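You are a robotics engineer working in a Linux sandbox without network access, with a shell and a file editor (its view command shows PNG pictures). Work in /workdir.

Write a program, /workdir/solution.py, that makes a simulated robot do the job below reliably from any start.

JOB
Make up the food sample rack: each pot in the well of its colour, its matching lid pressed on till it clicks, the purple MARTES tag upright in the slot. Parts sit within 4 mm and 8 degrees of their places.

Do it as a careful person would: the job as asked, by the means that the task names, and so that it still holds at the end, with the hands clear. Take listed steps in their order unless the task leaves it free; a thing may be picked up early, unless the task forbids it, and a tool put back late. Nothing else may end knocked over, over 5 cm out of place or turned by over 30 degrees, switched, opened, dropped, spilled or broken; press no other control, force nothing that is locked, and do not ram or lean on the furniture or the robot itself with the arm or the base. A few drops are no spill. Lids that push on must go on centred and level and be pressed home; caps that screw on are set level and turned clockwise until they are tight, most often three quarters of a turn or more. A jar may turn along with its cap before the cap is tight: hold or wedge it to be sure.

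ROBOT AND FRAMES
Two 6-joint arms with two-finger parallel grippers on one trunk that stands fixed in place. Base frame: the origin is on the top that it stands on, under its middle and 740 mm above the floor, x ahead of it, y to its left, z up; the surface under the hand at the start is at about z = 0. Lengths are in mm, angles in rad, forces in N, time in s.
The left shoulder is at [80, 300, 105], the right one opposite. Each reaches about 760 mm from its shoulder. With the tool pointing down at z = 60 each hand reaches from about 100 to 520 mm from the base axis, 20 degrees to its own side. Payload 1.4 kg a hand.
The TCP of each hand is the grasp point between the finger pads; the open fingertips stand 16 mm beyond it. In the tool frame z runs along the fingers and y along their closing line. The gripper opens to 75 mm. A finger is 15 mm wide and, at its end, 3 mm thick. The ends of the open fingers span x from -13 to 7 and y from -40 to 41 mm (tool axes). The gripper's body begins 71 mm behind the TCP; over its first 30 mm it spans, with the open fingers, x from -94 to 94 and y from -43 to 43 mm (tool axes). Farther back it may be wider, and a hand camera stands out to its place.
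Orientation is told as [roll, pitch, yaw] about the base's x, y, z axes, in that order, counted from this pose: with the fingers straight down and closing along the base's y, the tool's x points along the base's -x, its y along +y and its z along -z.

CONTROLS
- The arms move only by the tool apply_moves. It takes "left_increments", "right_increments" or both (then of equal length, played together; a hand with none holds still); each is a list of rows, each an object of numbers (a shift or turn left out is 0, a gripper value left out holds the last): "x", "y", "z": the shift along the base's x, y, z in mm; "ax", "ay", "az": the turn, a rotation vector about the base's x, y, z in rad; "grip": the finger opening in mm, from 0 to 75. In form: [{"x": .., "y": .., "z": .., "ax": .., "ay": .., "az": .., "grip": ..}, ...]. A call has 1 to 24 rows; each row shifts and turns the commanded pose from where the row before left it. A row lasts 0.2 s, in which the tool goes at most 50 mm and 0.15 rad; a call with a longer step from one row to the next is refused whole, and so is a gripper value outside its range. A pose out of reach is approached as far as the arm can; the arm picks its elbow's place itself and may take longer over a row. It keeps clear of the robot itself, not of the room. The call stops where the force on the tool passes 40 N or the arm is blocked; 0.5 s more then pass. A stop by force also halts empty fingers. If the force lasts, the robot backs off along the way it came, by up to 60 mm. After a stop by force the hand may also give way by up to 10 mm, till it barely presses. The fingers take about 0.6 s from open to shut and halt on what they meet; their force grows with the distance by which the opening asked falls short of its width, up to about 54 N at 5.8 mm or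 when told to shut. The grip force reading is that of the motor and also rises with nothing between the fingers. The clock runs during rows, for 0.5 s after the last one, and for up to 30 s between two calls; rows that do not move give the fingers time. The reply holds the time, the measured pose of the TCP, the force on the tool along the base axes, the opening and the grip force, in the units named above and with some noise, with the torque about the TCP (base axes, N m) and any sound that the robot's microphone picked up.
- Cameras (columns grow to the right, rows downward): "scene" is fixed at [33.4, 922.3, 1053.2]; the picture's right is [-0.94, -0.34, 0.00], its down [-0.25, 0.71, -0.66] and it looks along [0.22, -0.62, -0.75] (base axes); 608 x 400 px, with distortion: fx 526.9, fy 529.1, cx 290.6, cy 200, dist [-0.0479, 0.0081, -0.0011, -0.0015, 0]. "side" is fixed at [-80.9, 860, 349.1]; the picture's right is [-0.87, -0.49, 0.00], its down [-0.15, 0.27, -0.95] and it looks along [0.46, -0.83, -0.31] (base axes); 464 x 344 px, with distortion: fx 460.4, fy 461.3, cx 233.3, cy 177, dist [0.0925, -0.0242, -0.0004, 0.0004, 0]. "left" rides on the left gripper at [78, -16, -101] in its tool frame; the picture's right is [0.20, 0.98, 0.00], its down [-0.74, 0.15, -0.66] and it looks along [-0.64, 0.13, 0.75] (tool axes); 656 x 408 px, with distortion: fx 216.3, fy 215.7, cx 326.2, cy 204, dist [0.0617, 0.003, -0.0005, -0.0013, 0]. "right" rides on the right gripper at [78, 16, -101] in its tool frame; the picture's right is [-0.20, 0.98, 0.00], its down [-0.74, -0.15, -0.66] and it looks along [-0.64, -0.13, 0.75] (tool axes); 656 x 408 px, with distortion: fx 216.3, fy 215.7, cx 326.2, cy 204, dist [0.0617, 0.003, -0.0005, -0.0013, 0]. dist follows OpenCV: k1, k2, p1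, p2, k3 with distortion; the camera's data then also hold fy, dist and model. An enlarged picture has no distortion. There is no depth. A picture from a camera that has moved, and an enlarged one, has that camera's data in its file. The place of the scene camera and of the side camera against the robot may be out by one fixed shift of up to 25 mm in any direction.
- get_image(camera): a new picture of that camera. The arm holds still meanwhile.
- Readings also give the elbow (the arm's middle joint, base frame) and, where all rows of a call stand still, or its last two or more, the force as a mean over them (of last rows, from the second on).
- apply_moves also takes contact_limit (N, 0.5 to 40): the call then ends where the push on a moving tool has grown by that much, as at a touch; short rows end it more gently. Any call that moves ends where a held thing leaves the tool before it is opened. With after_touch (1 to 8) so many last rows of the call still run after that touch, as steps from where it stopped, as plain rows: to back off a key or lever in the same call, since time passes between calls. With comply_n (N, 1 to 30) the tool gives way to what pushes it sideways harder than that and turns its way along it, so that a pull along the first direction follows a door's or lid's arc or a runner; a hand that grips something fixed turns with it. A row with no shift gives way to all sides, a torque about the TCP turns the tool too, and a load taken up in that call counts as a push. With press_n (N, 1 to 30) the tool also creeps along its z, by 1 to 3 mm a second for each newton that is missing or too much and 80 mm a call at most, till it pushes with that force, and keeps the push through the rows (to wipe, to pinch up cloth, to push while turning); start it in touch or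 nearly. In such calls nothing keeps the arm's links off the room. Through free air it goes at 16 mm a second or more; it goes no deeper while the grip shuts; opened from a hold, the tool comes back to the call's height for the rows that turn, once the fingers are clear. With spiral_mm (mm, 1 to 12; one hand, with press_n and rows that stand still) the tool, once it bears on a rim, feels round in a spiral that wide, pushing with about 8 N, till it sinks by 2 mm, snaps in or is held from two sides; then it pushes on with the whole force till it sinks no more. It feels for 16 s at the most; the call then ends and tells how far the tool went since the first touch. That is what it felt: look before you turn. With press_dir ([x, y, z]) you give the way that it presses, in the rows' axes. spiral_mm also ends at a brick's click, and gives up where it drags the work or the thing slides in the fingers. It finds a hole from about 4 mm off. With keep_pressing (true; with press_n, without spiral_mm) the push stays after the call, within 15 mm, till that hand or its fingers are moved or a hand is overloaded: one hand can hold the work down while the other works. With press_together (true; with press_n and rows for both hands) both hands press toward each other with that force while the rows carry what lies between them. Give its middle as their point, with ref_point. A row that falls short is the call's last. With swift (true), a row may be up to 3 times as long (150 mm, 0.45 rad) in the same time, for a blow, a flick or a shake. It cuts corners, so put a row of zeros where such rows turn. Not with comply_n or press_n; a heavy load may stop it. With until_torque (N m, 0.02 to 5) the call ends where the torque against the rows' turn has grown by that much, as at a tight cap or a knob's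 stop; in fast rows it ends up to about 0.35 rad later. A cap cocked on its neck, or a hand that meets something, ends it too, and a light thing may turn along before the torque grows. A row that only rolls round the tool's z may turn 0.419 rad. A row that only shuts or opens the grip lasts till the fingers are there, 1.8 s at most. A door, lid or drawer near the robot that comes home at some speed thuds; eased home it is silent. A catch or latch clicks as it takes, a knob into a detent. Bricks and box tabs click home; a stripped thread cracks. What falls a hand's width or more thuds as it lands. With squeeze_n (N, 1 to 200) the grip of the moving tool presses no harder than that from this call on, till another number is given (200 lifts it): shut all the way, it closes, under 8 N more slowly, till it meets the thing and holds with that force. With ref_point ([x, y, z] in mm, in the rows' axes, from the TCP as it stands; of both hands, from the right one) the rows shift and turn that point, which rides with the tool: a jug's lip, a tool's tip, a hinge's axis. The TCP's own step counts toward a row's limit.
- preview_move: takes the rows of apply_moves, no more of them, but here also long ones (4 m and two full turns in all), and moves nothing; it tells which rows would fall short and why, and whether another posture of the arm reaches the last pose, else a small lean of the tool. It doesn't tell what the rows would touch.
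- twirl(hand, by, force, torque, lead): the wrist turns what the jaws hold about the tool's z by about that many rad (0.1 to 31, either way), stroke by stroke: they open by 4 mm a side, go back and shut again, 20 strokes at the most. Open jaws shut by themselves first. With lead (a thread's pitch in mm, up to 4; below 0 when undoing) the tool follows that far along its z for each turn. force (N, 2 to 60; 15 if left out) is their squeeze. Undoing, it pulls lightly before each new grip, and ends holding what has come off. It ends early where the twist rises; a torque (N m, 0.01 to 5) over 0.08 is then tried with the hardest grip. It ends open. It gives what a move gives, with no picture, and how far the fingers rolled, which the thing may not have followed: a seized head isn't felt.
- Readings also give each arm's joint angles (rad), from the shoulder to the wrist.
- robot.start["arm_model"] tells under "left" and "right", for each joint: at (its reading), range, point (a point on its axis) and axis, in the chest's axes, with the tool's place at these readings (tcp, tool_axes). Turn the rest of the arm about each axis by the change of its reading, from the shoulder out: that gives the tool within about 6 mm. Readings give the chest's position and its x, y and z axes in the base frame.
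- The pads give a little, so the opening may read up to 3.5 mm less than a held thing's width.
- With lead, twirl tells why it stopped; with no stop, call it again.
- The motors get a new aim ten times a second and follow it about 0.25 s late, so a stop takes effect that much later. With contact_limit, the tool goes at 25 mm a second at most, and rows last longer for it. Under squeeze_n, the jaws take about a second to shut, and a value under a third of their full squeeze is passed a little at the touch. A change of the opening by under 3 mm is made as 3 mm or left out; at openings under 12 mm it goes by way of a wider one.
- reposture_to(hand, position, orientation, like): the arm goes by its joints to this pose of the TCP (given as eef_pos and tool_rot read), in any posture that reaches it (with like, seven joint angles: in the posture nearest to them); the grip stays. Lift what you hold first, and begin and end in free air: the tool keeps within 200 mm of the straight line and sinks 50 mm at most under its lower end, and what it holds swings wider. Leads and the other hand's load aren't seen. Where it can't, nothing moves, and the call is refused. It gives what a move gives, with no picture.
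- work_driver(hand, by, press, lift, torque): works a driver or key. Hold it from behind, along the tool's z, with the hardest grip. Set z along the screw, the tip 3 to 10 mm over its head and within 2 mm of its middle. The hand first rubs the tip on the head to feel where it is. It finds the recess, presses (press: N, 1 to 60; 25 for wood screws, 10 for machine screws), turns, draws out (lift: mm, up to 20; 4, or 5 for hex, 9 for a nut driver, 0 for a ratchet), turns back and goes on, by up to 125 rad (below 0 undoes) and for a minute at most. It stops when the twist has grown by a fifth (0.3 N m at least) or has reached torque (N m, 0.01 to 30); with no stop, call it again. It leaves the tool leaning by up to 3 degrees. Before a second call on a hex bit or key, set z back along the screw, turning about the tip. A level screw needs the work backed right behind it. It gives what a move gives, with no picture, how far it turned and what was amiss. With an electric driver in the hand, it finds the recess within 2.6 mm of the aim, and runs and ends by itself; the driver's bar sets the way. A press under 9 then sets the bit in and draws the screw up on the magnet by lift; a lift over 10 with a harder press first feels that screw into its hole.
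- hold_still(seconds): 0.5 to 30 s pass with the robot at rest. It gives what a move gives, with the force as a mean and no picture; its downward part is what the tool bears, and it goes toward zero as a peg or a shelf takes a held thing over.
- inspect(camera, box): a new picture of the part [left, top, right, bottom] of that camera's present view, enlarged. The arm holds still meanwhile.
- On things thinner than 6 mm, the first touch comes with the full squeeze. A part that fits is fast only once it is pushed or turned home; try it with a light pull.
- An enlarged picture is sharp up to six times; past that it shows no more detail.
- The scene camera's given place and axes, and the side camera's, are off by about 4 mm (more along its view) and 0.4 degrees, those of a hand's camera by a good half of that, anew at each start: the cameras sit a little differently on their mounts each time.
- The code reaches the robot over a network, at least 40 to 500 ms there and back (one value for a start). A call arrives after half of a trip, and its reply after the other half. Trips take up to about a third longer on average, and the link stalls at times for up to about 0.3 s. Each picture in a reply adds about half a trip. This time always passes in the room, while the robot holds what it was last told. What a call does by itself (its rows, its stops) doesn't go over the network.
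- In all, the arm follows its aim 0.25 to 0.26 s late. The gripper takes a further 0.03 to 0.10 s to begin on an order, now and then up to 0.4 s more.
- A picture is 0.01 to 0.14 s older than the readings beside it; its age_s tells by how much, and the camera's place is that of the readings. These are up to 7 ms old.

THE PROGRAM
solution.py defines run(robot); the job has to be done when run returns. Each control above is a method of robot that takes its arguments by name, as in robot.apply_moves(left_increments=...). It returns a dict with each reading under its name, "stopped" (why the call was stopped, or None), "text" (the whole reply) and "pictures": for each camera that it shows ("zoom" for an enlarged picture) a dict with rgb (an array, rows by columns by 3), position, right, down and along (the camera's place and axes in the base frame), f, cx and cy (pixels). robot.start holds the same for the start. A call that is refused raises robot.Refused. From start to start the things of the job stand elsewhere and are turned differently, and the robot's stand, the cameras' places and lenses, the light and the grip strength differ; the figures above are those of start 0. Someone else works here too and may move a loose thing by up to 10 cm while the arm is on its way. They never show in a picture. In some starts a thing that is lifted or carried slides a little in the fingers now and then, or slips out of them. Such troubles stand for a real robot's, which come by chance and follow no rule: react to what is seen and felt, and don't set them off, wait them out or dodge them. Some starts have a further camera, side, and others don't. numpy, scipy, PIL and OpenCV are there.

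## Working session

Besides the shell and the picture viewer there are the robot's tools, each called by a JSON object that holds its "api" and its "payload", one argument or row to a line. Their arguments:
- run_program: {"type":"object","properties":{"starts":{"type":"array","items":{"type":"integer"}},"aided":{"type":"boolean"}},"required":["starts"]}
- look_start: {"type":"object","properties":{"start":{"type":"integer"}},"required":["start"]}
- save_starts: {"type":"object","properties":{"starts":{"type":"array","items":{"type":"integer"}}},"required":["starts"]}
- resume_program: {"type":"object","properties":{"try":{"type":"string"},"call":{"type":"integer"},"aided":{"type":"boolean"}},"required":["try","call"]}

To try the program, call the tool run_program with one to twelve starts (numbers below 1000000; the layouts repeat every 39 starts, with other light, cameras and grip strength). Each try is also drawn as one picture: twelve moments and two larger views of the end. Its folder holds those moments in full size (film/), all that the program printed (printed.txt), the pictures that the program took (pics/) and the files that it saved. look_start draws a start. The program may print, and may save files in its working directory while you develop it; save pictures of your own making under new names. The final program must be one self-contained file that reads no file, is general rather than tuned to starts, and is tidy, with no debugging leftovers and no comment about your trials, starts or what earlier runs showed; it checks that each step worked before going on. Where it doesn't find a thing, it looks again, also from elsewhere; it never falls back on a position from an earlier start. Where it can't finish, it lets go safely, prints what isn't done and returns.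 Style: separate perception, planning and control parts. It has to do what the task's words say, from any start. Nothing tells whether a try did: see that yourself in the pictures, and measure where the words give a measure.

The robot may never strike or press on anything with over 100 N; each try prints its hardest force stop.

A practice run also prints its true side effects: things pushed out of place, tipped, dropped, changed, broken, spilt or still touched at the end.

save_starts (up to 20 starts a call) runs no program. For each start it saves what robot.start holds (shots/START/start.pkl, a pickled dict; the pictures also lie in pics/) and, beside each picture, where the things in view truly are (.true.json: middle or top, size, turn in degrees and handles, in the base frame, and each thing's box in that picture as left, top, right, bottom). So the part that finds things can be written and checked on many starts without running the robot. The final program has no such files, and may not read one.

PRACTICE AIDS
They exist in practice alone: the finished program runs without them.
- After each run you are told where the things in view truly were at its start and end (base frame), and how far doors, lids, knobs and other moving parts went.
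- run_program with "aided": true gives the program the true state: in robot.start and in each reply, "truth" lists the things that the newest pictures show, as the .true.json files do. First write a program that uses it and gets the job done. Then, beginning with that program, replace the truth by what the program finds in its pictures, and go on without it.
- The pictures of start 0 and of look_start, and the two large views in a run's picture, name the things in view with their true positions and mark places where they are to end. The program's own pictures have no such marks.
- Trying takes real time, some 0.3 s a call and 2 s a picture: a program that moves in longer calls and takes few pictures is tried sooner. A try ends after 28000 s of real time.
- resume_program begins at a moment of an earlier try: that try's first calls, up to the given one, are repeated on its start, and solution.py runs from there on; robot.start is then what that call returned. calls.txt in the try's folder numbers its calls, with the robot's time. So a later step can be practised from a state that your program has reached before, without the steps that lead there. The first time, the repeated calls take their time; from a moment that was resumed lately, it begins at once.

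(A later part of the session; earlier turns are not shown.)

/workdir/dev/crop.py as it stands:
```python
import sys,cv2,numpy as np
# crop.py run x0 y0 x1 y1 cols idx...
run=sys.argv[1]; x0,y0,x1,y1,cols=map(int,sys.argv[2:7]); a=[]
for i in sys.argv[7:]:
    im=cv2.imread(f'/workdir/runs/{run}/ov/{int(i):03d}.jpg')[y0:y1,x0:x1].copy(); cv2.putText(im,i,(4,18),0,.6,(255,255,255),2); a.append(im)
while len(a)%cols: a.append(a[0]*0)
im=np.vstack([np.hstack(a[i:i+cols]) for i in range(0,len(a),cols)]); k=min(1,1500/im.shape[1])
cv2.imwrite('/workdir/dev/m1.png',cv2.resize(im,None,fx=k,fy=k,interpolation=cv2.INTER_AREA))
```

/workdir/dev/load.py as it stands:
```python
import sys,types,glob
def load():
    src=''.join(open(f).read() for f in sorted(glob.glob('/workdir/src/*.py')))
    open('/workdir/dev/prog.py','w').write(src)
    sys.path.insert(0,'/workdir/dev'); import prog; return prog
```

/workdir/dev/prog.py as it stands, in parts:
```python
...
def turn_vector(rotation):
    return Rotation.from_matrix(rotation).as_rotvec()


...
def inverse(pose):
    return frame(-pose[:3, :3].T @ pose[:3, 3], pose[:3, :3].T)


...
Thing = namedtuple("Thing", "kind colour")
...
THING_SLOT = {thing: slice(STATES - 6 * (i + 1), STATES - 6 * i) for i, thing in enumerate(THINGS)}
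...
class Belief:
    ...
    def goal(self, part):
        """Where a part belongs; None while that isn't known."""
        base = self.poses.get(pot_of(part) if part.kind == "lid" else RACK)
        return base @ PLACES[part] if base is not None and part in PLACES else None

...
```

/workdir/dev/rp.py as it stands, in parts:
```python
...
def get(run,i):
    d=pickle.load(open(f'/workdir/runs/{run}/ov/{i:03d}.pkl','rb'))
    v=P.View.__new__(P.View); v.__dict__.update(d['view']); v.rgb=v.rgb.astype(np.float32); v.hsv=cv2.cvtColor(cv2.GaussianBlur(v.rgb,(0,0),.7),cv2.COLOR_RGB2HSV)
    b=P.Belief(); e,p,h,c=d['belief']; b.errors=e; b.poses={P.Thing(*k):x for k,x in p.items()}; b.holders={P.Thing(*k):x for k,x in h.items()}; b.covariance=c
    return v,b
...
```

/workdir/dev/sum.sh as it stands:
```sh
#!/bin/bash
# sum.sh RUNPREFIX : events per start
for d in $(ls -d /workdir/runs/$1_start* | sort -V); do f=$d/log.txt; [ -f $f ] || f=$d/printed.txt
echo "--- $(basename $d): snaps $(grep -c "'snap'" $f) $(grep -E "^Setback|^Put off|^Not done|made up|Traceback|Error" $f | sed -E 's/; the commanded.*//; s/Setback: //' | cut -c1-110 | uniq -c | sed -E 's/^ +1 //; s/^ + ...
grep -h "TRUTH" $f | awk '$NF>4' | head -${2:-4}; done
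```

{"api": "run_program", "payload": {
  "starts": [133,134,135,136,137,138,139,140,142,143,144,145],
  "aided": true
}}

```text
start 133: the program ran to its end; ended at 725 s after 482 calls; force stops 0; side effects: none; picture: runs/024_start133/film.png
truly, at the start (base frame, mm): sample rack middle [216.0, -114.0, 22.0], turned -94.0 degrees; lentil sample middle [471.0, 90.0, 29.0], turned 3.0 degrees; fish sample middle [213.0, 240.0, 29.0], turned -151.0 degrees; meat sample middle [519.0, -362.0, 29.0], turned 118.0 degrees; spinach sample middle [310.0, 164.0, 29.0], turned 16.0 degrees; custard sample middle [508.0, 174.0, 29.0], turned 43.0 degrees; tuesday tag middle [500.0, -235.0, 32.0], turned -90.0 degrees; sample lid middle [204.0, -590.0, 7.0], turned -30.0 degrees; sample lid middle [397.0, -397.0, 7.0], turned 119.0 degrees; sample lid middle [136.0, -450.0, 7.0], turned 5.0 degrees; sample lid middle [370.0, -205.0, 7.0], turned 43.0 degrees; sample lid middle [274.0, -436.0, 7.0], turned -69.0 degrees; thursday tag middle [500.0, -150.0, 32.0], turned -90.0 degrees; tag holder middle [500.0, -150.0, 12.0], turned -90.0 degrees; monday tag middle [500.0, -65.0, 32.0], turned -90.0 degrees; steel pan middle [730.0, 380.0, 33.0], turned -87.0 degrees
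truly, at the end (base frame, mm): sample rack middle [216.0, -114.0, 22.0], turned -94.0 degrees; lentil sample middle [262.0, -35.0, 37.0], turned -29.0 degrees; fish sample middle [144.0, 302.0, 29.0], turned -149.0 degrees; meat sample middle [250.0, -196.0, 37.0], turned 153.0 degrees; spinach sample middle [182.0, -30.0, 37.0], turned -40.0 degrees; custard sample middle [177.0, -110.0, 37.0], turned -16.0 degrees; tuesday tag middle [171.0, -191.0, 52.0], turned -94.0 degrees; sample lid middle [262.0, -35.0, 62.0], turned 69.0 degrees; sample lid middle [397.0, -397.0, 7.0], turned 119.0 degrees; sample lid middle [250.0, -196.0, 62.0], turned 107.0 degrees; sample lid middle [182.0, -30.0, 62.0], turned 105.0 degrees; sample lid middle [177.0, -110.0, 62.0], turned 3.0 degrees

start 134: the program ran to its end; ended at 632 s after 400 calls; force stops 0; side effects: none; picture: runs/024_start134/film.png
truly, at the start (base frame, mm): sample rack middle [327.0, -55.0, 22.0], turned -174.0 degrees; lentil sample middle [308.0, 272.0, 29.0], turned -108.0 degrees; fish sample middle [166.0, 145.0, 29.0], turned 83.0 degrees; meat sample middle [394.0, 191.0, 29.0], turned 91.0 degrees; spinach sample middle [325.0, 111.0, 29.0], turned -11.0 degrees; custard sample middle [484.0, 200.0, 29.0], turned 132.0 degrees; tuesday tag middle [500.0, -135.0, 32.0], turned -90.0 degrees; sample lid middle [197.0, -354.0, 7.0], turned 149.0 degrees; sample lid middle [384.0, -257.0, 7.0], turned -85.0 degrees; sample lid middle [475.0, -327.0, 7.0], turned 75.0 degrees; sample lid middle [318.0, -341.0, 7.0], turned 79.0 degrees; sample lid middle [488.0, -237.0, 7.0], turned -168.0 degrees; thursday tag middle [500.0, -50.0, 32.0], turned -90.0 degrees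; tag holder middle [500.0, -50.0, 12.0], turned -90.0 degrees; monday tag middle [500.0, 35.0, 32.0], turned -90.0 degrees; leaflet middle [715.0, -107.0, 133.0], turned -92.0 degrees
truly, at the end (base frame, mm): sample rack middle [327.0, -55.0, 22.0], turned -174.0 degrees; lentil sample middle [411.0, -85.0, 37.0], turned -149.0 degrees; fish sample middle [332.0, -96.0, 37.0], turned 43.0 degrees; meat sample middle [252.0, -103.0, 37.0], turned 44.0 degrees; spinach sample middle [401.0, -6.0, 37.0], turned -17.0 degrees; custard sample middle [322.0, -15.0, 37.0], turned 110.0 degrees; tuesday tag middle [244.0, -24.0, 52.0], turned 6.0 degrees; sample lid middle [411.0, -85.0, 62.0], turned -125.0 degrees; sample lid middle [332.0, -96.0, 62.0], turned -54.0 degrees; sample lid middle [252.0, -103.0, 62.0], turned 126.0 degrees; sample lid middle [401.0, -6.0, 62.0], turned 130.0 degrees; sample lid middle [322.0, -15.0, 62.0], turned -128.0 degrees

start 135: the program ran to its end; ended at 593 s after 392 calls; force stops 0; side effects: none; picture: runs/024_start135/film.png
truly, at the start (base frame, mm): sample rack middle [208.0, 35.0, 22.0], turned -169.0 degrees; lentil sample middle [513.0, 423.0, 29.0], turned 173.0 degrees; fish sample middle [156.0, 441.0, 29.0], turned 140.0 degrees; meat sample middle [413.0, 99.0, 29.0], turned 54.0 degrees; spinach sample middle [504.0, 345.0, 29.0], turned 28.0 degrees; custard sample middle [274.0, 266.0, 29.0], turned 65.0 degrees; tuesday tag middle [516.0, 29.0, 32.0], turned -102.0 degrees; sample lid middle [425.0, -36.0, 7.0], turned 39.0 degrees; sample lid middle [498.0, -142.0, 7.0], turned 151.0 degrees; sample lid middle [259.0, -322.0, 7.0], turned 86.0 degrees; sample lid middle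 [399.0, -329.0, 7.0], turned -118.0 degrees; sample lid middle [259.0, -163.0, 7.0], turned -80.0 degrees; monday tag middle [552.0, 195.0, 32.0], turned -102.0 degrees; thursday tag middle [534.0, 112.0, 32.0], turned -102.0 degrees; tag holder middle [534.0, 112.0, 12.0], turned -102.0 degrees; pot box middle [730.0, -480.0, 65.0], turned -98.0 degrees
truly, at the end (base frame, mm): sample rack middle [208.0, 35.0, 22.0], turned -169.0 degrees; lentil sample middle [296.0, 13.0, 37.0], turned 75.0 degrees; fish sample middle [216.0, -3.0, 37.0], turned -10.0 degrees; meat sample middle [138.0, -19.0, 37.0], turned 7.0 degrees; spinach sample middle [279.0, 91.0, 37.0], turned -23.0 degrees; custard sample middle [200.0, 75.0, 37.0], turned 19.0 degrees; tuesday tag middle [123.0, 58.0, 52.0], turned -169.0 degrees; sample lid middle [296.0, 13.0, 62.0], turned 57.0 degrees; sample lid middle [216.0, -3.0, 62.0], turned -166.0 degrees; sample lid middle [138.0, -19.0, 62.0], turned 153.0 degrees; sample lid middle [279.0, 91.0, 62.0], turned -52.0 degrees; sample lid middle [200.0, 75.0, 62.0], turned -28.0 degrees

start 136: the program ran to its end; ended at 655 s after 446 calls; force stops 0; side effects: none; picture: runs/024_start136/film.png
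truly, at the start (base frame, mm): sample rack middle [281.0, -148.0, 22.0], turned -6.0 degrees; lentil sample middle [314.0, 187.0, 29.0], turned 68.0 degrees; fish sample middle [383.0, 27.0, 29.0], turned 17.0 degrees; meat sample middle [462.0, 130.0, 29.0], turned -63.0 degrees; spinach sample middle [80.0, -68.0, 29.0], turned -169.0 degrees; custard sample middle [320.0, -332.0, 29.0], turned 120.0 degrees; tuesday tag middle [515.0, -359.0, 32.0], turned -88.0 degrees; sample lid middle [124.0, -473.0, 7.0], turned -57.0 degrees; sample lid middle [169.0, -616.0, 7.0], turned -47.0 degrees; sample lid middle [198.0, -376.0, 7.0], turned 170.0 degrees; sample lid middle [481.0, -562.0, 7.0], turned 60.0 degrees; sample lid middle [294.0, -476.0, 7.0], turned 65.0 degrees; thursday tag middle [513.0, -274.0, 32.0], turned -88.0 degrees; tag holder middle [513.0, -274.0, 12.0], turned -88.0 degrees; monday tag middle [510.0, -189.0, 32.0], turned -88.0 degrees; leaflet middle [675.0, -205.0, 133.0], turned -84.0 degrees
truly, at the end (base frame, mm): sample rack middle [281.0, -148.0, 22.0], turned -6.0 degrees; lentil sample middle [205.0, -99.0, 37.0], turned 22.0 degrees; fish sample middle [284.0, -107.0, 37.0], turned 7.0 degrees; meat sample middle [364.0, -115.0, 37.0], turned -94.0 degrees; spinach sample middle [197.0, -178.0, 37.0], turned 99.0 degrees; custard sample middle [278.0, -187.0, 37.0], turned 169.0 degrees; tuesday tag middle [356.0, -196.0, 52.0], turned -6.0 degrees; sample lid middle [205.0, -99.0, 62.0], turned 78.0 degrees; sample lid middle [284.0, -107.0, 62.0], turned 72.0 degrees; sample lid middle [364.0, -115.0, 62.0], turned -86.0 degrees; sample lid middle [197.0, -178.0, 62.0], turned 117.0 degrees; sample lid middle [278.0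, -187.0, 63.0], turned 143.0 degrees; thursday tag middle [513.0, -274.0, 32.0], turned -88.0 degrees; tag holder middle [513.0, -274.0, 12.0], turned -88.0 degrees

start 137: the program ran to its end; ended at 584 s after 378 calls; force stops 0; side effects: none; picture: runs/024_start137/film.png
truly, at the start (base frame, mm): sample rack middle [229.0, -57.0, 22.0], turned -13.0 degrees; lentil sample middle [343.0, 157.0, 29.0], turned -93.0 degrees; fish sample middle [562.0, 11.0, 29.0], turned 153.0 degrees; meat sample middle [360.0, 281.0, 29.0], turned -150.0 degrees; spinach sample middle [487.0, 167.0, 29.0], turned -138.0 degrees; custard sample middle [263.0, 148.0, 29.0], turned 7.0 degrees; tuesday tag middle [523.0, -268.0, 32.0], turned -80.0 degrees; sample lid middle [393.0, -243.0, 7.0], turned 62.0 degrees; sample lid middle [249.0, -495.0, 7.0], turned 107.0 degrees; sample lid middle [269.0, -258.0, 7.0], turned -176.0 degrees; sample lid middle [343.0, -408.0, 7.0], turned 145.0 degrees; sample lid middle [468.0, -498.0, 7.0], turned -114.0 degrees; thursday tag middle [508.0, -185.0, 32.0], turned -80.0 degrees; tag holder middle [508.0, -185.0, 12.0], turned -80.0 degrees; monday tag middle [493.0, -101.0, 32.0], turned -80.0 degrees; leaflet middle [722.0, -163.0, 133.0], turned -91.0 degrees
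truly, at the end (base frame, mm): sample rack middle [229.0, -57.0, 22.0], turned -13.0 degrees; lentil sample middle [161.0, 0.0, 37.0], turned -137.0 degrees; fish sample middle [239.0, -19.0, 37.0], turned -166.0 degrees; meat sample middle [317.0, -35.0, 37.0], turned 162.0 degrees; spinach sample middle [143.0, -78.0, 37.0], turned 161.0 degrees; custard sample middle [221.0, -96.0, 37.0], turned -24.0 degrees; tuesday tag middle [299.0, -114.0, 52.0], turned -13.0 degrees; sample lid middle [161.0, 0.0, 62.0], turned 124.0 degrees; sample lid middle [239.0, -19.0, 62.0], turned -149.0 degrees; sample lid middle [317.0, -35.0, 62.0], turned -142.0 degrees; sample lid middle [143.0, -78.0, 62.0], turned -125.0 degrees; sample lid middle [221.0, -96.0, 62.0], turned -37.0 degrees

start 138: the program ran to its end; ended at 660 s after 385 calls; force stops 0; side effects: none; picture: runs/024_start138/film.png
truly, at the start (base frame, mm): sample rack middle [207.0, 59.0, 22.0], turned 114.0 degrees; lentil sample middle [183.0, 267.0, 29.0], turned 180.0 degrees; fish sample middle [406.0, 220.0, 29.0], turned -129.0 degrees; meat sample middle [375.0, 359.0, 29.0], turned -140.0 degrees; spinach sample middle [286.0, 332.0, 29.0], turned 83.0 degrees; custard sample middle [509.0, 328.0, 29.0], turned -156.0 degrees; tuesday tag middle [491.0, 36.0, 32.0], turned -96.0 degrees; sample lid middle [384.0, -86.0, 7.0], turned 105.0 degrees; sample lid middle [333.0, -215.0, 7.0], turned -14.0 degrees; sample lid middle [417.0, -246.0, 7.0], turned -88.0 degrees; sample lid middle [109.0, -141.0, 7.0], turned -67.0 degrees; sample lid middle [396.0, 105.0, 7.0], turned 27.0 degrees; monday tag middle [509.0, 205.0, 32.0], turned -96.0 degrees; thursday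 tag middle [500.0, 121.0, 32.0], turned -96.0 degrees; tag holder middle [500.0, 121.0, 12.0], turned -96.0 degrees; leaflet middle [715.0, 182.0, 133.0], turned -91.0 degrees
truly, at the end (base frame, mm): sample rack middle [207.0, 59.0, 22.0], turned 114.0 degrees; lentil sample middle [204.0, -29.0, 37.0], turned 98.0 degrees; fish sample middle [170.0, 44.0, 37.0], turned 178.0 degrees; meat sample middle [139.0, 116.0, 37.0], turned 145.0 degrees; spinach sample middle [277.0, 4.0, 37.0], turned 7.0 degrees; custard sample middle [244.0, 77.0, 37.0], turned 127.0 degrees; tuesday tag middle [211.0, 149.0, 52.0], turned -65.0 degrees; sample lid middle [204.0, -29.0, 62.0], turned 134.0 degrees; sample lid middle [170.0, 44.0, 62.0], turned 26.0 degrees; sample lid middle [139.0, 117.0, 63.0], turned -3.0 degrees; sample lid middle [277.0, 4.0, 62.0], turned -69.0 degrees; sample lid middle [244.0, 77.0, 62.0], turned 7.0 degrees

start 139: the program ran to its end; ended at 582 s after 368 calls; force stops 0; side effects: none; picture: runs/024_start139/film.png
truly, at the start (base frame, mm): sample rack middle [299.0, 26.0, 22.0], turned -1.0 degrees; lentil sample middle [328.0, 309.0, 29.0], turned -83.0 degrees; fish sample middle [426.0, 422.0, 29.0], turned 112.0 degrees; meat sample middle [209.0, 237.0, 29.0], turned 162.0 degrees; spinach sample middle [381.0, 172.0, 29.0], turned -163.0 degrees; custard sample middle [334.0, 496.0, 29.0], turned -34.0 degrees; tuesday tag middle [470.0, 68.0, 32.0], turned -97.0 degrees; sample lid middle [221.0, -149.0, 7.0], turned 163.0 degrees; sample lid middle [292.0, -258.0, 7.0], turned -50.0 degrees; sample lid middle [463.0, -116.0, 7.0], turned -88.0 degrees; sample lid middle [449.0, -218.0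, 7.0], turned -161.0 degrees; sample lid middle [440.0, -333.0, 7.0], turned -162.0 degrees; monday tag middle [490.0, 236.0, 32.0], turned -97.0 degrees; thursday tag middle [480.0, 152.0, 32.0], turned -97.0 degrees; tag holder middle [480.0, 152.0, 12.0], turned -97.0 degrees; leaflet middle [659.0, 88.0, 133.0], turned -85.0 degrees
truly, at the end (base frame, mm): sample rack middle [299.0, 26.0, 22.0], turned -1.0 degrees; lentil sample middle [221.0, 66.0, 37.0], turned -140.0 degrees; fish sample middle [300.0, 66.0, 37.0], turned 50.0 degrees; meat sample middle [380.0, 65.0, 37.0], turned 132.0 degrees; spinach sample middle [219.0, -14.0, 37.0], turned 156.0 degrees; custard sample middle [299.0, -15.0, 37.0], turned -106.0 degrees; tuesday tag middle [379.0, -15.0, 52.0], turned 179.0 degrees; sample lid middle [220.0, 66.0, 63.0], turned -158.0 degrees; sample lid middle [299.0, 65.0, 63.0], turned -20.0 degrees; sample lid middle [380.0, 65.0, 62.0], turned -79.0 degrees; sample lid middle [219.0, -14.0, 62.0], turned -113.0 degrees; sample lid middle [299.0, -15.0, 62.0], turned -93.0 degrees; monday tag middle [490.0, 236.0, 32.0], turned -97.0 degrees

start 140: the program ran to its end; ended at 684 s after 433 calls; force stops 0; side effects: none; picture: runs/024_start140/film.png
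truly, at the start (base frame, mm): sample rack middle [306.0, 37.0, 22.0], turned 6.0 degrees; lentil sample middle [321.0, 222.0, 29.0], turned -16.0 degrees; fish sample middle [215.0, 182.0, 29.0], turned -177.0 degrees; meat sample middle [501.0, 175.0, 29.0], turned -56.0 degrees; spinach sample middle [355.0, 363.0, 29.0], turned -168.0 degrees; custard sample middle [455.0, 284.0, 29.0], turned -93.0 degrees; tuesday tag middle [502.0, -186.0, 32.0], turned -90.0 degrees; sample lid middle [321.0, -285.0, 7.0], turned 100.0 degrees; sample lid middle [572.0, -341.0, 7.0], turned 80.0 degrees; sample lid middle [219.0, -146.0, 7.0], turned 54.0 degrees; sample lid middle [325.0, -173.0, 7.0], turned -14.0 degrees; sample lid middle [287.0, -427.0, 7.0], turned 59.0 degrees; thursday tag middle [502.0, -101.0, 32.0], turned -90.0 degrees; tag holder middle [502.0, -101.0, 12.0], turned -90.0 degrees; monday tag middle [502.0, -16.0, 32.0], turned -90.0 degrees; leaflet middle [673.0, 14.0, 133.0], turned -98.0 degrees
truly, at the end (base frame, mm): sample rack middle [306.0, 37.0, 22.0], turned 6.0 degrees; lentil sample middle [223.0, 69.0, 37.0], turned -45.0 degrees; fish sample middle [302.0, 77.0, 37.0], turned 179.0 degrees; meat sample middle [381.0, 86.0, 37.0], turned -71.0 degrees; spinach sample middle [230.0, -10.0, 37.0], turned 119.0 degrees; custard sample middle [310.0, -2.0, 37.0], turned -122.0 degrees; tuesday tag middle [390.0, 6.0, 52.0], turned 6.0 degrees; sample lid middle [223.0, 69.0, 62.0], turned -174.0 degrees; sample lid middle [302.0, 77.0, 62.0], turned 144.0 degrees; sample lid middle [382.0, 86.0, 63.0], turned 90.0 degrees; sample lid middle [230.0, -10.0, 62.0], turned 21.0 degrees; sample lid middle [310.0, -2.0, 62.0], turned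 143.0 degrees

start 142: the program ran to its end; ended at 678 s after 477 calls; force stops 0; side effects: none; picture: runs/024_start142/film.png
truly, at the start (base frame, mm): sample rack middle [320.0, 48.0, 22.0], turned -167.0 degrees; lentil sample middle [578.0, 367.0, 29.0], turned -74.0 degrees; fish sample middle [198.0, 267.0, 29.0], turned 101.0 degrees; meat sample middle [450.0, 208.0, 29.0], turned 92.0 degrees; spinach sample middle [361.0, 240.0, 29.0], turned 72.0 degrees; custard sample middle [550.0, 275.0, 29.0], turned -164.0 degrees; tuesday tag middle [534.0, -35.0, 32.0], turned -86.0 degrees; sample lid middle [121.0, -70.0, 7.0], turned -132.0 degrees; sample lid middle [347.0, -201.0, 7.0], turned 38.0 degrees; sample lid middle [194.0, -220.0, 7.0], turned 37.0 degrees; sample lid middle [504.0, -257.0, 7.0], turned 20.0 degrees; sample lid middle [525.0, -136.0, 7.0], turned 37.0 degrees; monday tag middle [523.0, 134.0, 32.0], turned -86.0 degrees; thursday tag middle [528.0, 49.0, 32.0], turned -86.0 degrees; tag holder middle [528.0, 49.0, 12.0], turned -86.0 degrees; leaflet middle [700.0, -58.0, 133.0], turned -95.0 degrees
truly, at the end (base frame, mm): sample rack middle [320.0, 48.0, 22.0], turned -167.0 degrees; lentil sample middle [407.0, 27.0, 37.0], turned -118.0 degrees; fish sample middle [329.0, 9.0, 37.0], turned 23.0 degrees; meat sample middle [249.0, -8.0, 37.0], turned 33.0 degrees; spinach sample middle [390.0, 105.0, 37.0], turned 38.0 degrees; custard sample middle [311.0, 88.0, 37.0], turned 175.0 degrees; tuesday tag middle [233.0, 70.0, 52.0], turned 12.0 degrees; sample lid middle [407.0, 27.0, 63.0], turned -75.0 degrees; sample lid middle [329.0, 9.0, 62.0], turned 69.0 degrees; sample lid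 middle [249.0, -8.0, 62.0], turned 94.0 degrees; sample lid middle [390.0, 105.0, 62.0], turned 80.0 degrees; sample lid middle [311.0, 88.0, 62.0], turned 90.0 degrees

start 143: the program ran to its end; ended at 638 s after 391 calls; force stops 0; side effects: none; picture: runs/024_start143/film.png
truly, at the start (base frame, mm): sample rack middle [256.0, 29.0, 22.0], turned 90.0 degrees; lentil sample middle [412.0, 96.0, 29.0], turned -149.0 degrees; fish sample middle [258.0, 267.0, 29.0], turned 82.0 degrees; meat sample middle [398.0, 248.0, 29.0], turned 105.0 degrees; spinach sample middle [386.0, 359.0, 29.0], turned 66.0 degrees; custard sample middle [495.0, 220.0, 29.0], turned 162.0 degrees; tuesday tag middle [522.0, -42.0, 32.0], turned -93.0 degrees; sample lid middle [288.0, -212.0, 7.0], turned 24.0 degrees; sample lid middle [415.0, -194.0, 7.0], turned 100.0 degrees; sample lid middle [396.0, -354.0, 7.0], turned -149.0 degrees; sample lid middle [505.0, -157.0, 7.0], turned 36.0 degrees; sample lid middle [416.0, 3.0, 7.0], turned 8.0 degrees; monday tag middle [530.0, 128.0, 32.0], turned -93.0 degrees; thursday tag middle [526.0, 43.0, 32.0], turned -93.0 degrees; tag holder middle [526.0, 43.0, 12.0], turned -93.0 degrees; leaflet middle [699.0, 124.0, 133.0], turned -97.0 degrees
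truly, at the end (base frame, mm): sample rack middle [256.0, 29.0, 22.0], turned 90.0 degrees; lentil sample middle [216.0, -51.0, 37.0], turned 161.0 degrees; fish sample middle [215.0, 29.0, 37.0], turned 28.0 degrees; meat sample middle [215.0, 109.0, 37.0], turned 64.0 degrees; spinach sample middle [295.0, -51.0, 37.0], turned -3.0 degrees; custard sample middle [295.0, 28.0, 37.0], turned 118.0 degrees; tuesday tag middle [296.0, 109.0, 52.0], turned -90.0 degrees; sample lid middle [216.0, -51.0, 62.0], turned 61.0 degrees; sample lid middle [215.0, 29.0, 62.0], turned 148.0 degrees; sample lid middle [215.0, 109.0, 63.0], turned -70.0 degrees; sample lid middle [295.0, -51.0, 62.0], turned 64.0 degrees; sample lid middle [295.0, 28.0, 63.0], turned 28.0 degrees

start 144: the program ran to its end; ended at 620 s after 397 calls; force stops 0; side effects: none; picture: runs/024_start144/film.png
truly, at the start (base frame, mm): sample rack middle [238.0, 162.0, 22.0], turned -89.0 degrees; lentil sample middle [462.0, 275.0, 29.0], turned 146.0 degrees; fish sample middle [213.0, 370.0, 29.0], turned -6.0 degrees; meat sample middle [24.0, 446.0, 29.0], turned -144.0 degrees; spinach sample middle [258.0, 500.0, 29.0], turned 92.0 degrees; custard sample middle [439.0, 440.0, 29.0], turned -7.0 degrees; tuesday tag middle [365.0, 200.0, 32.0], turned -89.0 degrees; sample lid middle [241.0, -37.0, 7.0], turned -111.0 degrees; sample lid middle [101.0, -32.0, 7.0], turned 99.0 degrees; sample lid middle [249.0, -174.0, 7.0], turned -170.0 degrees; sample lid middle [456.0, 8.0, 7.0], turned 48.0 degrees; sample lid middle [141.0, -205.0, 7.0], turned 50.0 degrees; thursday tag middle [364.0, 285.0, 32.0], turned -89.0 degrees; tag holder middle [364.0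, 285.0, 12.0], turned -89.0 degrees; monday tag middle [363.0, 370.0, 32.0], turned -89.0 degrees; pot box middle [630.0, -380.0, 65.0], turned -98.0 degrees
truly, at the end (base frame, mm): sample rack middle [238.0, 162.0, 22.0], turned -89.0 degrees; lentil sample middle [278.0, 242.0, 37.0], turned 132.0 degrees; fish sample middle [278.0, 163.0, 37.0], turned -84.0 degrees; meat sample middle [278.0, 82.0, 37.0], turned 37.0 degrees; spinach sample middle [198.0, 240.0, 37.0], turned 40.0 degrees; custard sample middle [198.0, 161.0, 37.0], turned -75.0 degrees; tuesday tag middle [199.0, 81.0, 52.0], turned -89.0 degrees; sample lid middle [278.0, 242.0, 63.0], turned -64.0 degrees; sample lid middle [278.0, 163.0, 62.0], turned 135.0 degrees; sample lid middle [278.0, 82.0, 62.0], turned -136.0 degrees; sample lid middle [198.0, 241.0, 63.0], turned 90.0 degrees; sample lid middle [198.0, 161.0, 62.0], turned 121.0 degrees; monday tag middle [362.0, 371.0, 32.0], turned -90.0 degrees; thursday tag middle [363.0, 286.0, 32.0], turned -89.0 degrees; tag holder middle [363.0, 286.0, 12.0], turned -89.0 degrees

start 145: the program ran to its end; ended at 552 s after 372 calls; force stops 0; side effects: none; picture: runs/024_start145/film.png
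truly, at the start (base frame, mm): sample rack middle [288.0, 150.0, 22.0], turned 88.0 degrees; lentil sample middle [237.0, 509.0, 29.0], turned -25.0 degrees; fish sample middle [73.0, 442.0, 29.0], turned 156.0 degrees; meat sample middle [214.0, 402.0, 29.0], turned -85.0 degrees; spinach sample middle [435.0, 356.0, 29.0], turned -141.0 degrees; custard sample middle [331.0, 485.0, 29.0], turned -74.0 degrees; tuesday tag middle [431.0, 34.0, 32.0], turned -86.0 degrees; sample lid middle [428.0, -78.0, 7.0], turned 149.0 degrees; sample lid middle [134.0, -8.0, 7.0], turned -107.0 degrees; sample lid middle [148.0, -115.0, 7.0], turned -164.0 degrees; sample lid middle [331.0, -197.0, 7.0], turned 80.0 degrees; sample lid middle [320.0, -109.0, 7.0], turned -103.0 degrees; monday tag middle [420.0, 203.0, 32.0], turned -86.0 degrees; thursday tag middle [426.0, 119.0, 32.0], turned -86.0 degrees; tag holder middle [426.0, 119.0, 12.0], turned -86.0 degrees; leaflet middle [620.0, 152.0, 133.0], turned -83.0 degrees
truly, at the end (base frame, mm): sample rack middle [288.0, 150.0, 22.0], turned 88.0 degrees; lentil sample middle [246.0, 72.0, 37.0], turned -129.0 degrees; fish sample middle [247.0, 151.0, 37.0], turned -13.0 degrees; meat sample middle [249.0, 231.0, 37.0], turned -140.0 degrees; spinach sample middle [325.0, 69.0, 37.0], turned 170.0 degrees; custard sample middle [328.0, 150.0, 37.0], turned -167.0 degrees; tuesday tag middle [330.0, 230.0, 52.0], turned -92.0 degrees; sample lid middle [246.0, 72.0, 62.0], turned -178.0 degrees; sample lid middle [247.0, 151.0, 62.0], turned -114.0 degrees; sample lid middle [249.0, 231.0, 62.0], turned -84.0 degrees; sample lid middle [325.0, 69.0, 62.0], turned 115.0 degrees; sample lid middle [328.0, 150.0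, 63.0], turned -99.0 degrees; monday tag middle [420.0, 204.0, 32.0], turned -86.0 degrees
```

```bash
cd /workdir; dev/sum.sh 024; f=runs/024_start133/log.txt; n=$(grep -n "===== the blue pot" $f | head -1 | cut -d: -f1); sed -n "$n,$((n+45))p" $f | grep -v "preview" | cut -c1-190 | head -36
```

```text
--- 024_start133: snaps 4 the blue pot has been moved.|Put off: there is no way to bring the blue pot to its place.|Put off: the blue pot isn't in its well.|Put off: there is no way to bring the blue pot to its place.|Put off: the blue pot isn't in its well.|6 the fingers missed the purple tag.|the purple tag has been moved.|3 the fingers missed the purple tag.|Put off: there is no way to bring the blue pot to its place.|Put off: the blue pot isn't in its well.|2 the purple tag isn't where it was.|the purple tag has been moved.|Not done: the blue pot, the blue lid.|
--- 024_start134: snaps 5 The rack is made up.|
--- 024_start135: snaps 5 the yellow lid has been moved.|The rack is made up.|
--- 024_start136: snaps 5 stopped in row 8 (left hand): the held thing left the tool|the blue pot has been moved.|stopped in row 5 (right hand): the held thing left the tool|The rack is made up.|
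--- 024_start137: snaps 5 The rack is made up.|
--- 024_start138: snaps 5 the yellow pot has been moved.|The rack is made up.|
--- 024_start139: snaps 5 The rack is made up.|
--- 024_start140: snaps 5 the orange lid has been moved.|The rack is made up.|
--- 024_start142: snaps 5 3 the blue pot isn't where it was.|the purple tag isn't where it was.|The rack is made up.|
--- 024_start143: snaps 5 stopped in row 5 (left hand): the held thing left the tool|The rack is made up.|
--- 024_start144: snaps 5 stopped in row 4 (left hand): the held thing left the tool|stopped in row 5 (left hand): the held thing left the tool|The rack is made up.|
--- 024_start145: snaps 5 The rack is made up.|
===== the blue pot
  #59 t100 l n11 d[-41.9 284.   18. ]   -> [211.  230.4 123. ] F[-0.2 -2.   0.5] w74.9 g0.1  
 v22 l pbl:86 pgr:92 tte:100  play [ 8 -4 -1  3 -7 -4]
    TRUTH fish sample [144.0, 302.0, 29.0] yaw -149.0 tilt 0
  #61 t103 l n7 d[ -0.6   2.  -38.9]   -> [210.2 233.5  85.9] F[ 0.1 -0.1  1.5] w74.9 g0.1  
 v23 l pbl:92 pgr:87 tte:100  play [-2 -1  2 -1 -3  2]
Setback: the blue pot has been moved.
  #63 t104 l n2 d[0 0 0] [75.0]  -> [210.2 233.5  85.8] F[-0.1 -0.1  1.2] w74.9 g0.0  
  #64 t106 l n3 d[ 0.1  0.2 36. ]   -> [210.5 234.2 119.4] F[-1.  -0.3 -0.9] w74.9 g0.1  
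  #65 t107 l n2 d[0 0 0] [75.0]  -> [210.5 234.2 119.4] F[-0.6  0.7 -1. ] w74.9 g0.1  
 v24 l pbl:86 pgr:92 tte:100  play [ 2 -1  0 -2 -2 -2]
===== the blue pot
Put off: there is no way to bring the blue pot to its place.
===== the red pot
  #67 t118 l n11 d[-34.6 297.5  73.3]   -> [174.4 531.6 193.9] F[1.8 1.8 2.9] w74.9 g0.0  
  #69 t121 r n13 d[334.3 158.8 -68.1]   -> [ 518.1 -357.1  113.5] F[-0.6  0.7  0.2] w75.0 g0.1  
 v25 r pre:86 tpu:100  play [-6  1  1  1  2 -2]
  #71 t124 r n8 d[ -0.8  -2.1 -38.9]   -> [ 517.5 -358.2   71.7] F[2.  0.9 0.3] w75.0 g0.0  
 v26 r pre:85 tpu:100  play [ 5  0 -1 -1 -1  0]
  #73 t127 r n7 d[ -0.6  -2.  -25.5]   -> [ 515.6 -358.9   46.5] F[-5.1 -0.2 -0.4] w75.0 g0.0  
  #74 t129 r n6 d[ 1.3 -1.3 -0.3]   -> [ 518.  -362.3   49.9] F[0.4 1.  0.6] w75.0 g0.0  
  #75 t131 r n6 d[-1.1  2.1 -3.7]   -> [ 516.9 -360.8   45. ] F[1.7 0.2 1.6] w75.0 g0.1  
 v27 r pre:86 tpu:100  play [-8  2  0  0  0  0]
  #77 t133 r n2 d[0 0 0] [0.0] {'squeeze_n': 30} -> [ 517.  -360.6   44. ] F[-0.7  0.8 -0.6] w47.7 g30.1  
    TRUTH meat sample [249.0, -197.0, 114.0] yaw 151.0 tilt 0
  #79 t138 r n19 d[-264.7  154.6   88.3]   -> [ 251.4 -206.5  129.8] F[1.8 1.  0.8] w47.7 g30.0  
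 v28 r rwh:98 por:81 pre:72 pgr:75 pye:81 lbl:98 lgr:90 tpu:93 tpi:100 tte:89  HELD [14.  -0.3 45.5] [0.2 0.1] play [-5  0  4 -6  4  6]
    TRUTH meat sample [248.0, -197.0, 61.0] yaw 152.0 tilt 0
  #81 t141 r n8 d[  0.6   1.4 -53.8]   -> [ 250.3 -205.7   76.3] F[-0.5 -0.2 -0.1] w47.7 g29.7  
    TRUTH meat sample [250.0, -196.0, 61.0] yaw 152.0 tilt 0
  #82 t143 r n6 d[ 1.7  0.6 -0.3]   -> [ 252.8 -205.2   76.2] F[-0.2  0.  -0.4] w47.7 g29.5  
  #83 t144 r n6 d[-0.8  0.1 -0.2]   -> [ 251.4 -205.    75.7] F[ 0.1 -0.4 -0.8] w47.7 g29.6  
  #84 t146 r n6 d[ 0.6 -0.1  0.3]   -> [ 252.2 -205.6   76.5] F[ 0.7 -0.2 -0.5] w47.7 g29.7  
 v29 r rwh:97 por:78 pre:74 pgr:66 pye:80 lbl:100 tpi:100 tte:95  HELD [14.1 -0.3 45.5] [0.1 0.1] play [ 1  2  2 -5  1 -1]
    TRUTH meat sample [250.0, -197.0, 37.0] yaw 152.0 tilt 0
  #86 t149 r n9 d[  0.    0.  -25.5]   -> [ 252.1 -205.5   52.7] F[-0.1  0.8  2.5] w47.7 g29.7  
```

```bash
cd /workdir; for s in 136 143 144; do awk '/^=====/{p=$0} /left the tool/&&/^Setback/{print FILENAME,p}' runs/024_start$s/log.txt; done; f=runs/024_start133/log.txt; n=$(grep -n "===== the purple tag" $f | head -1 | cut -d: -f1); sed -n "$n,\$p" $f | grep -E "^ v|=====|Setback|rel goal|TRUTH|squeeze" | sed -E 's/play.*//' | cut -c1-150 | head -52
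```

```text
runs/024_start136/log.txt ===== the blue pot
runs/024_start136/log.txt ===== the green pot
runs/024_start143/log.txt ===== the orange pot
runs/024_start144/log.txt ===== the orange pot
runs/024_start144/log.txt ===== the blue pot
===== the purple tag
 v79 r tpu:91 tpi:97 tte:94  
 v80 r tpu:98 tpi:96 tte:93  
 v81 r tpu:96 tpi:98 tte:95  
  #309 t496 r n2 d[0 0 0] [0.0] {'squeeze_n': 25} -> [ 499.5 -236.4   44.7] F[ 0.6 -0.4 -0.3] w54.2 g22.2  
    TRUTH tuesday tag [171.0, -190.0, 115.0] yaw -94.0 tilt 0
 v82 r rwh:91 por:81 pgr:89 pye:100 lor:100 lgr:94 lye:97 tpu:100 tpi:93  HELD [ 7.4 -0.2 40.5] [ 0.3 -0.7] 
    TRUTH tuesday tag [169.0, -192.0, 76.0] yaw -94.0 tilt 1
    TRUTH tuesday tag [171.0, -190.0, 75.0] yaw -94.0 tilt 1
 v83 r rwh:90 por:79 pgr:76 pye:95 lor:100 lre:100 lgr:88 lye:94 tpu:97  HELD [ 7.3 -0.2 40.3] [ 0.2 -0.6] 
 v84 r rwh:90 por:82 pgr:76 pye:95 lor:100 lre:100 lgr:88 lye:94 tpu:95  HELD [ 7.3 -0.2 40.3] [-0.  -0.1] 
    TRUTH tuesday tag [172.0, -191.0, 52.0] yaw -94.0 tilt 1
 v85 r rwh:89 por:82 pre:82 pgr:80 pye:100 lor:100 lre:100 lgr:88 lye:100 tpu:96  
rel goal [-0.1  0.1 -0.4] 0.1
===== the blue pot
===== the orange lid
 v86 r rwh:95 por:87 pbl:84 pre:94 pgr:74 lor:100 lre:84 lgr:100 lye:97 tpu:100  
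rel goal [ 0.  -0.7 -0.2] 0.8
===== the blue lid
===== the purple tag
 v87 r rwh:92 por:79 pre:89 pgr:90 pye:100 lor:100 lre:100 lgr:88 lye:97 tpu:56  
 v88 r rwh:91 por:72 pre:95 pgr:82 pye:100 lor:100 lre:100 lgr:87 lye:97 tpu:74  
 v89 r rwh:92 por:77 pre:83 pgr:82 pye:100 lor:100 lre:100 lye:91 tpu:76  
  #334 t540 r n2 d[0 0 0] [0.0] {'squeeze_n': 25} -> [ 184.9 -201.    70. ] F[-0.5  0.8  0.5] w0.0 g28.1  
Setback: the fingers missed the purple tag.
 v90 r rwh:88 por:72 pre:95 pgr:86 pye:100 lor:100 lre:100 lgr:82 lye:97 tpu:77  
===== the purple tag
 v91 r rwh:92 por:75 pre:95 pgr:76 lor:100 lre:100 lgr:92 lye:91 tpu:96  
 v92 r rwh:92 por:79 pre:89 pgr:86 pye:100 lor:100 lre:100 lgr:88 lye:94 tpu:93  
 v93 r rwh:90 por:81 pre:86 pgr:80 pye:100 lor:100 lre:100 lye:97 tpu:70  
  #346 t556 r n2 d[0 0 0] [0.0] {'squeeze_n': 25} -> [ 196.3 -197.7   73.4] F[0.  0.4 0.3] w0.0 g23.6  
Setback: the fingers missed the purple tag.
 v94 r rwh:92 por:79 pre:89 pgr:73 lor:100 lre:100 lgr:88 lye:97 tpu:38!  
 v95 r rwh:92 por:79 pre:89 pgr:77 lor:100 lre:100 lgr:88 lye:97 tpu:96  
===== the purple tag
 v96 r rwh:92 por:83 pre:94 pgr:90 lor:100 lre:100 lgr:89 lye:88 tpu:93  
 v97 r rwh:93 por:76 pre:95 pgr:82 pye:100 lor:100 lre:100 lgr:88 lye:97 tpu:88  
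 v98 r rwh:91 por:73 pre:86 pgr:80 pye:100 lor:100 lre:100 lye:94 tpu:73  
  #360 t573 r n2 d[0 0 0] [0.0] {'squeeze_n': 25} -> [ 194.4 -197.8   71.2] F[ 1.1  0.4 -0.3] w0.0 g31.1  
Setback: the fingers missed the purple tag.
 v99 r rwh:91 por:79 pre:89 pgr:82 pye:100 lor:100 lre:100 lgr:88 lye:97 tpu:80  
===== the purple tag
 v100 r rwh:91 por:79 pre:89 pgr:90 lor:100 lre:100 lgr:89 lye:89 tpu:100  
 v101 r rwh:90 por:79 pre:90 pgr:82 lor:100 lre:100 lgr:87 lye:91 tpu:66  
 v102 r rwh:92 por:77 pre:86 pgr:80 pye:100 lor:100 lre:100 lye:94 tpu:73  
  #372 t588 r n2 d[0 0 0] [0.0] {'squeeze_n': 25} -> [ 194.7 -198.4   71.9] F[-0.3  0.8  0.1] w0.0 g22.3  
Setback: the fingers missed the purple tag.
 v103 r rwh:90 por:79 pre:100 pgr:82 pye:100 lor:97 lre:100 lgr:88 lye:91 tpu:88  
===== the purple tag
 v104 r rwh:90 por:79 pre:94 pgr:90 lor:100 lre:100 lgr:95 lye:94 tpu:96  
 v105 r rwh:89 por:79 pre:89 pgr:86 pye:100 lor:100 lre:100 lgr:87 lye:94 tpu:86  
 v106 r rwh:89 por:78 pre:86 pgr:81 pye:100 lor:100 lre:97 lye:100 tpu:71  
```

```bash
cd /workdir; python3 dev/crop.py 024_start133 150 100 550 400 3 85 86 87 88 89 90; cd dev; cat > t22.py <<'E'
from rp import *
run=sys.argv[1]; t=P.Thing(*sys.argv[2].split(','))
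for i in map(int,sys.argv[3:]):
    v,b=get(run,i)
    if t in b.poses:
        o=P.inverse(b.goal(t))@b.poses[t] if t not in b.holders else b.poses[t]
        print('before',i,b.poses[t][:3,3],'rel',o[:3,3],np.degrees(P.turn_vector(o[:3,:3])),'sd',np.sqrt(np.diag(b.covariance)[P.THING_SLOT[t]])*[1,1,1,57,57,57])
    else: print(i,'unknown')
E
python3 t22.py 024_start133 tag,purple 85 86 87 88 89 90 91 92
```

```text
before 85 [ 181.6 -191.8   26.3] rel [ 1.1 -0.3 -0. ] [0.1 0.  0. ] sd [1.  1.  0.3 0.5 0.5 1.1]
before 86 [ 180.6 -191.5   25.9] rel [-0.1  0.1 -0.4] [-0.  -0.   0.1] sd [0.5 0.4 0.2 0.3 0.3 0.4]
before 87 [ 190.7 -191.9   24.4] rel [10.1  0.3 -2. ] [ -1.3 -10.6  -0.3] sd [0.5 2.7 3.7 4.6 0.4 0.4]
before 88 [ 190.5 -191.7   25.9] rel [ 9.8  0.5 -0.5] [  0.4 -10.8  -0. ] sd [0.5 0.9 0.7 1.1 0.3 0.2]
before 89 [ 190.3 -191.3   26.2] rel [ 9.6  0.9 -0.1] [  1.  -10.7   0.1] sd [0.5 0.5 0.5 0.6 0.3 0.2]
before 90 [ 190.1 -191.2   26.7] rel [9.4 1.  0.3] [  1.1 -10.8   0.2] sd [0.5 0.4 0.4 0.4 0.3 0.2]
before 91 [ 195.  -190.4   29.8] rel [14.2  2.1  3.4] [  2.2 -17.3   0.6] sd [1.  0.6 1.8 0.8 1.2 0.4]
before 92 [ 201.4 -190.    31.3] rel [20.6  2.8  4.9] [  3.6 -24.3   0.9] sd [0.5 0.5 3.5 0.5 0.3 0.3]
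```

View /workdir/dev/m1.png

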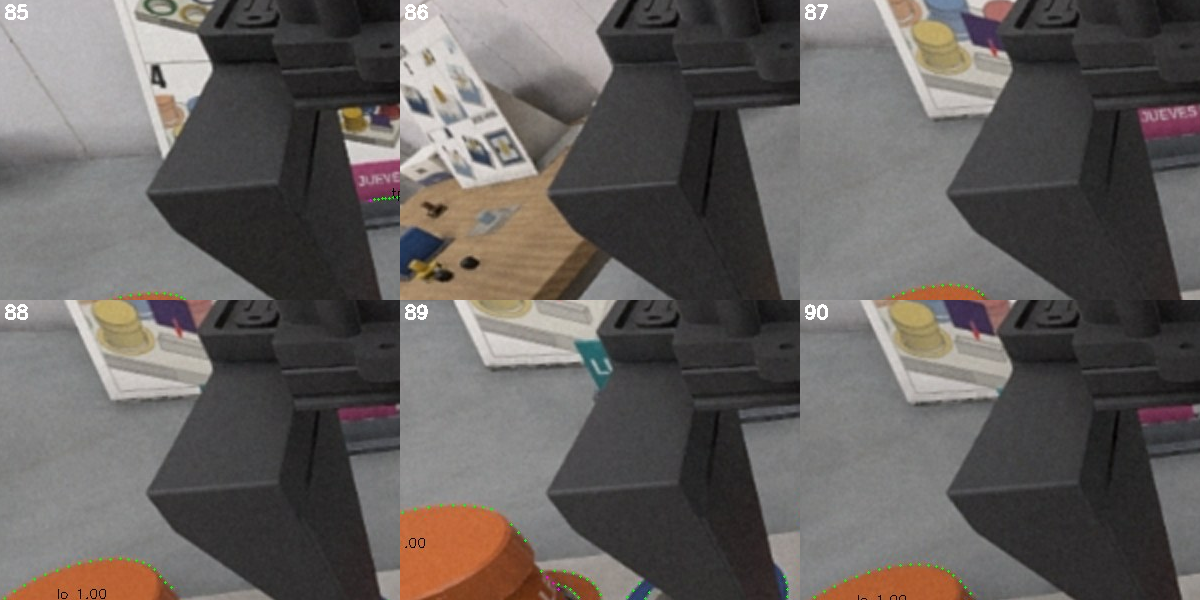

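```bash
cd /workdir; python3 dev/crop.py 024_start133 300 300 1100 816 2 85 86 87 88
```

```text
(no output)
```

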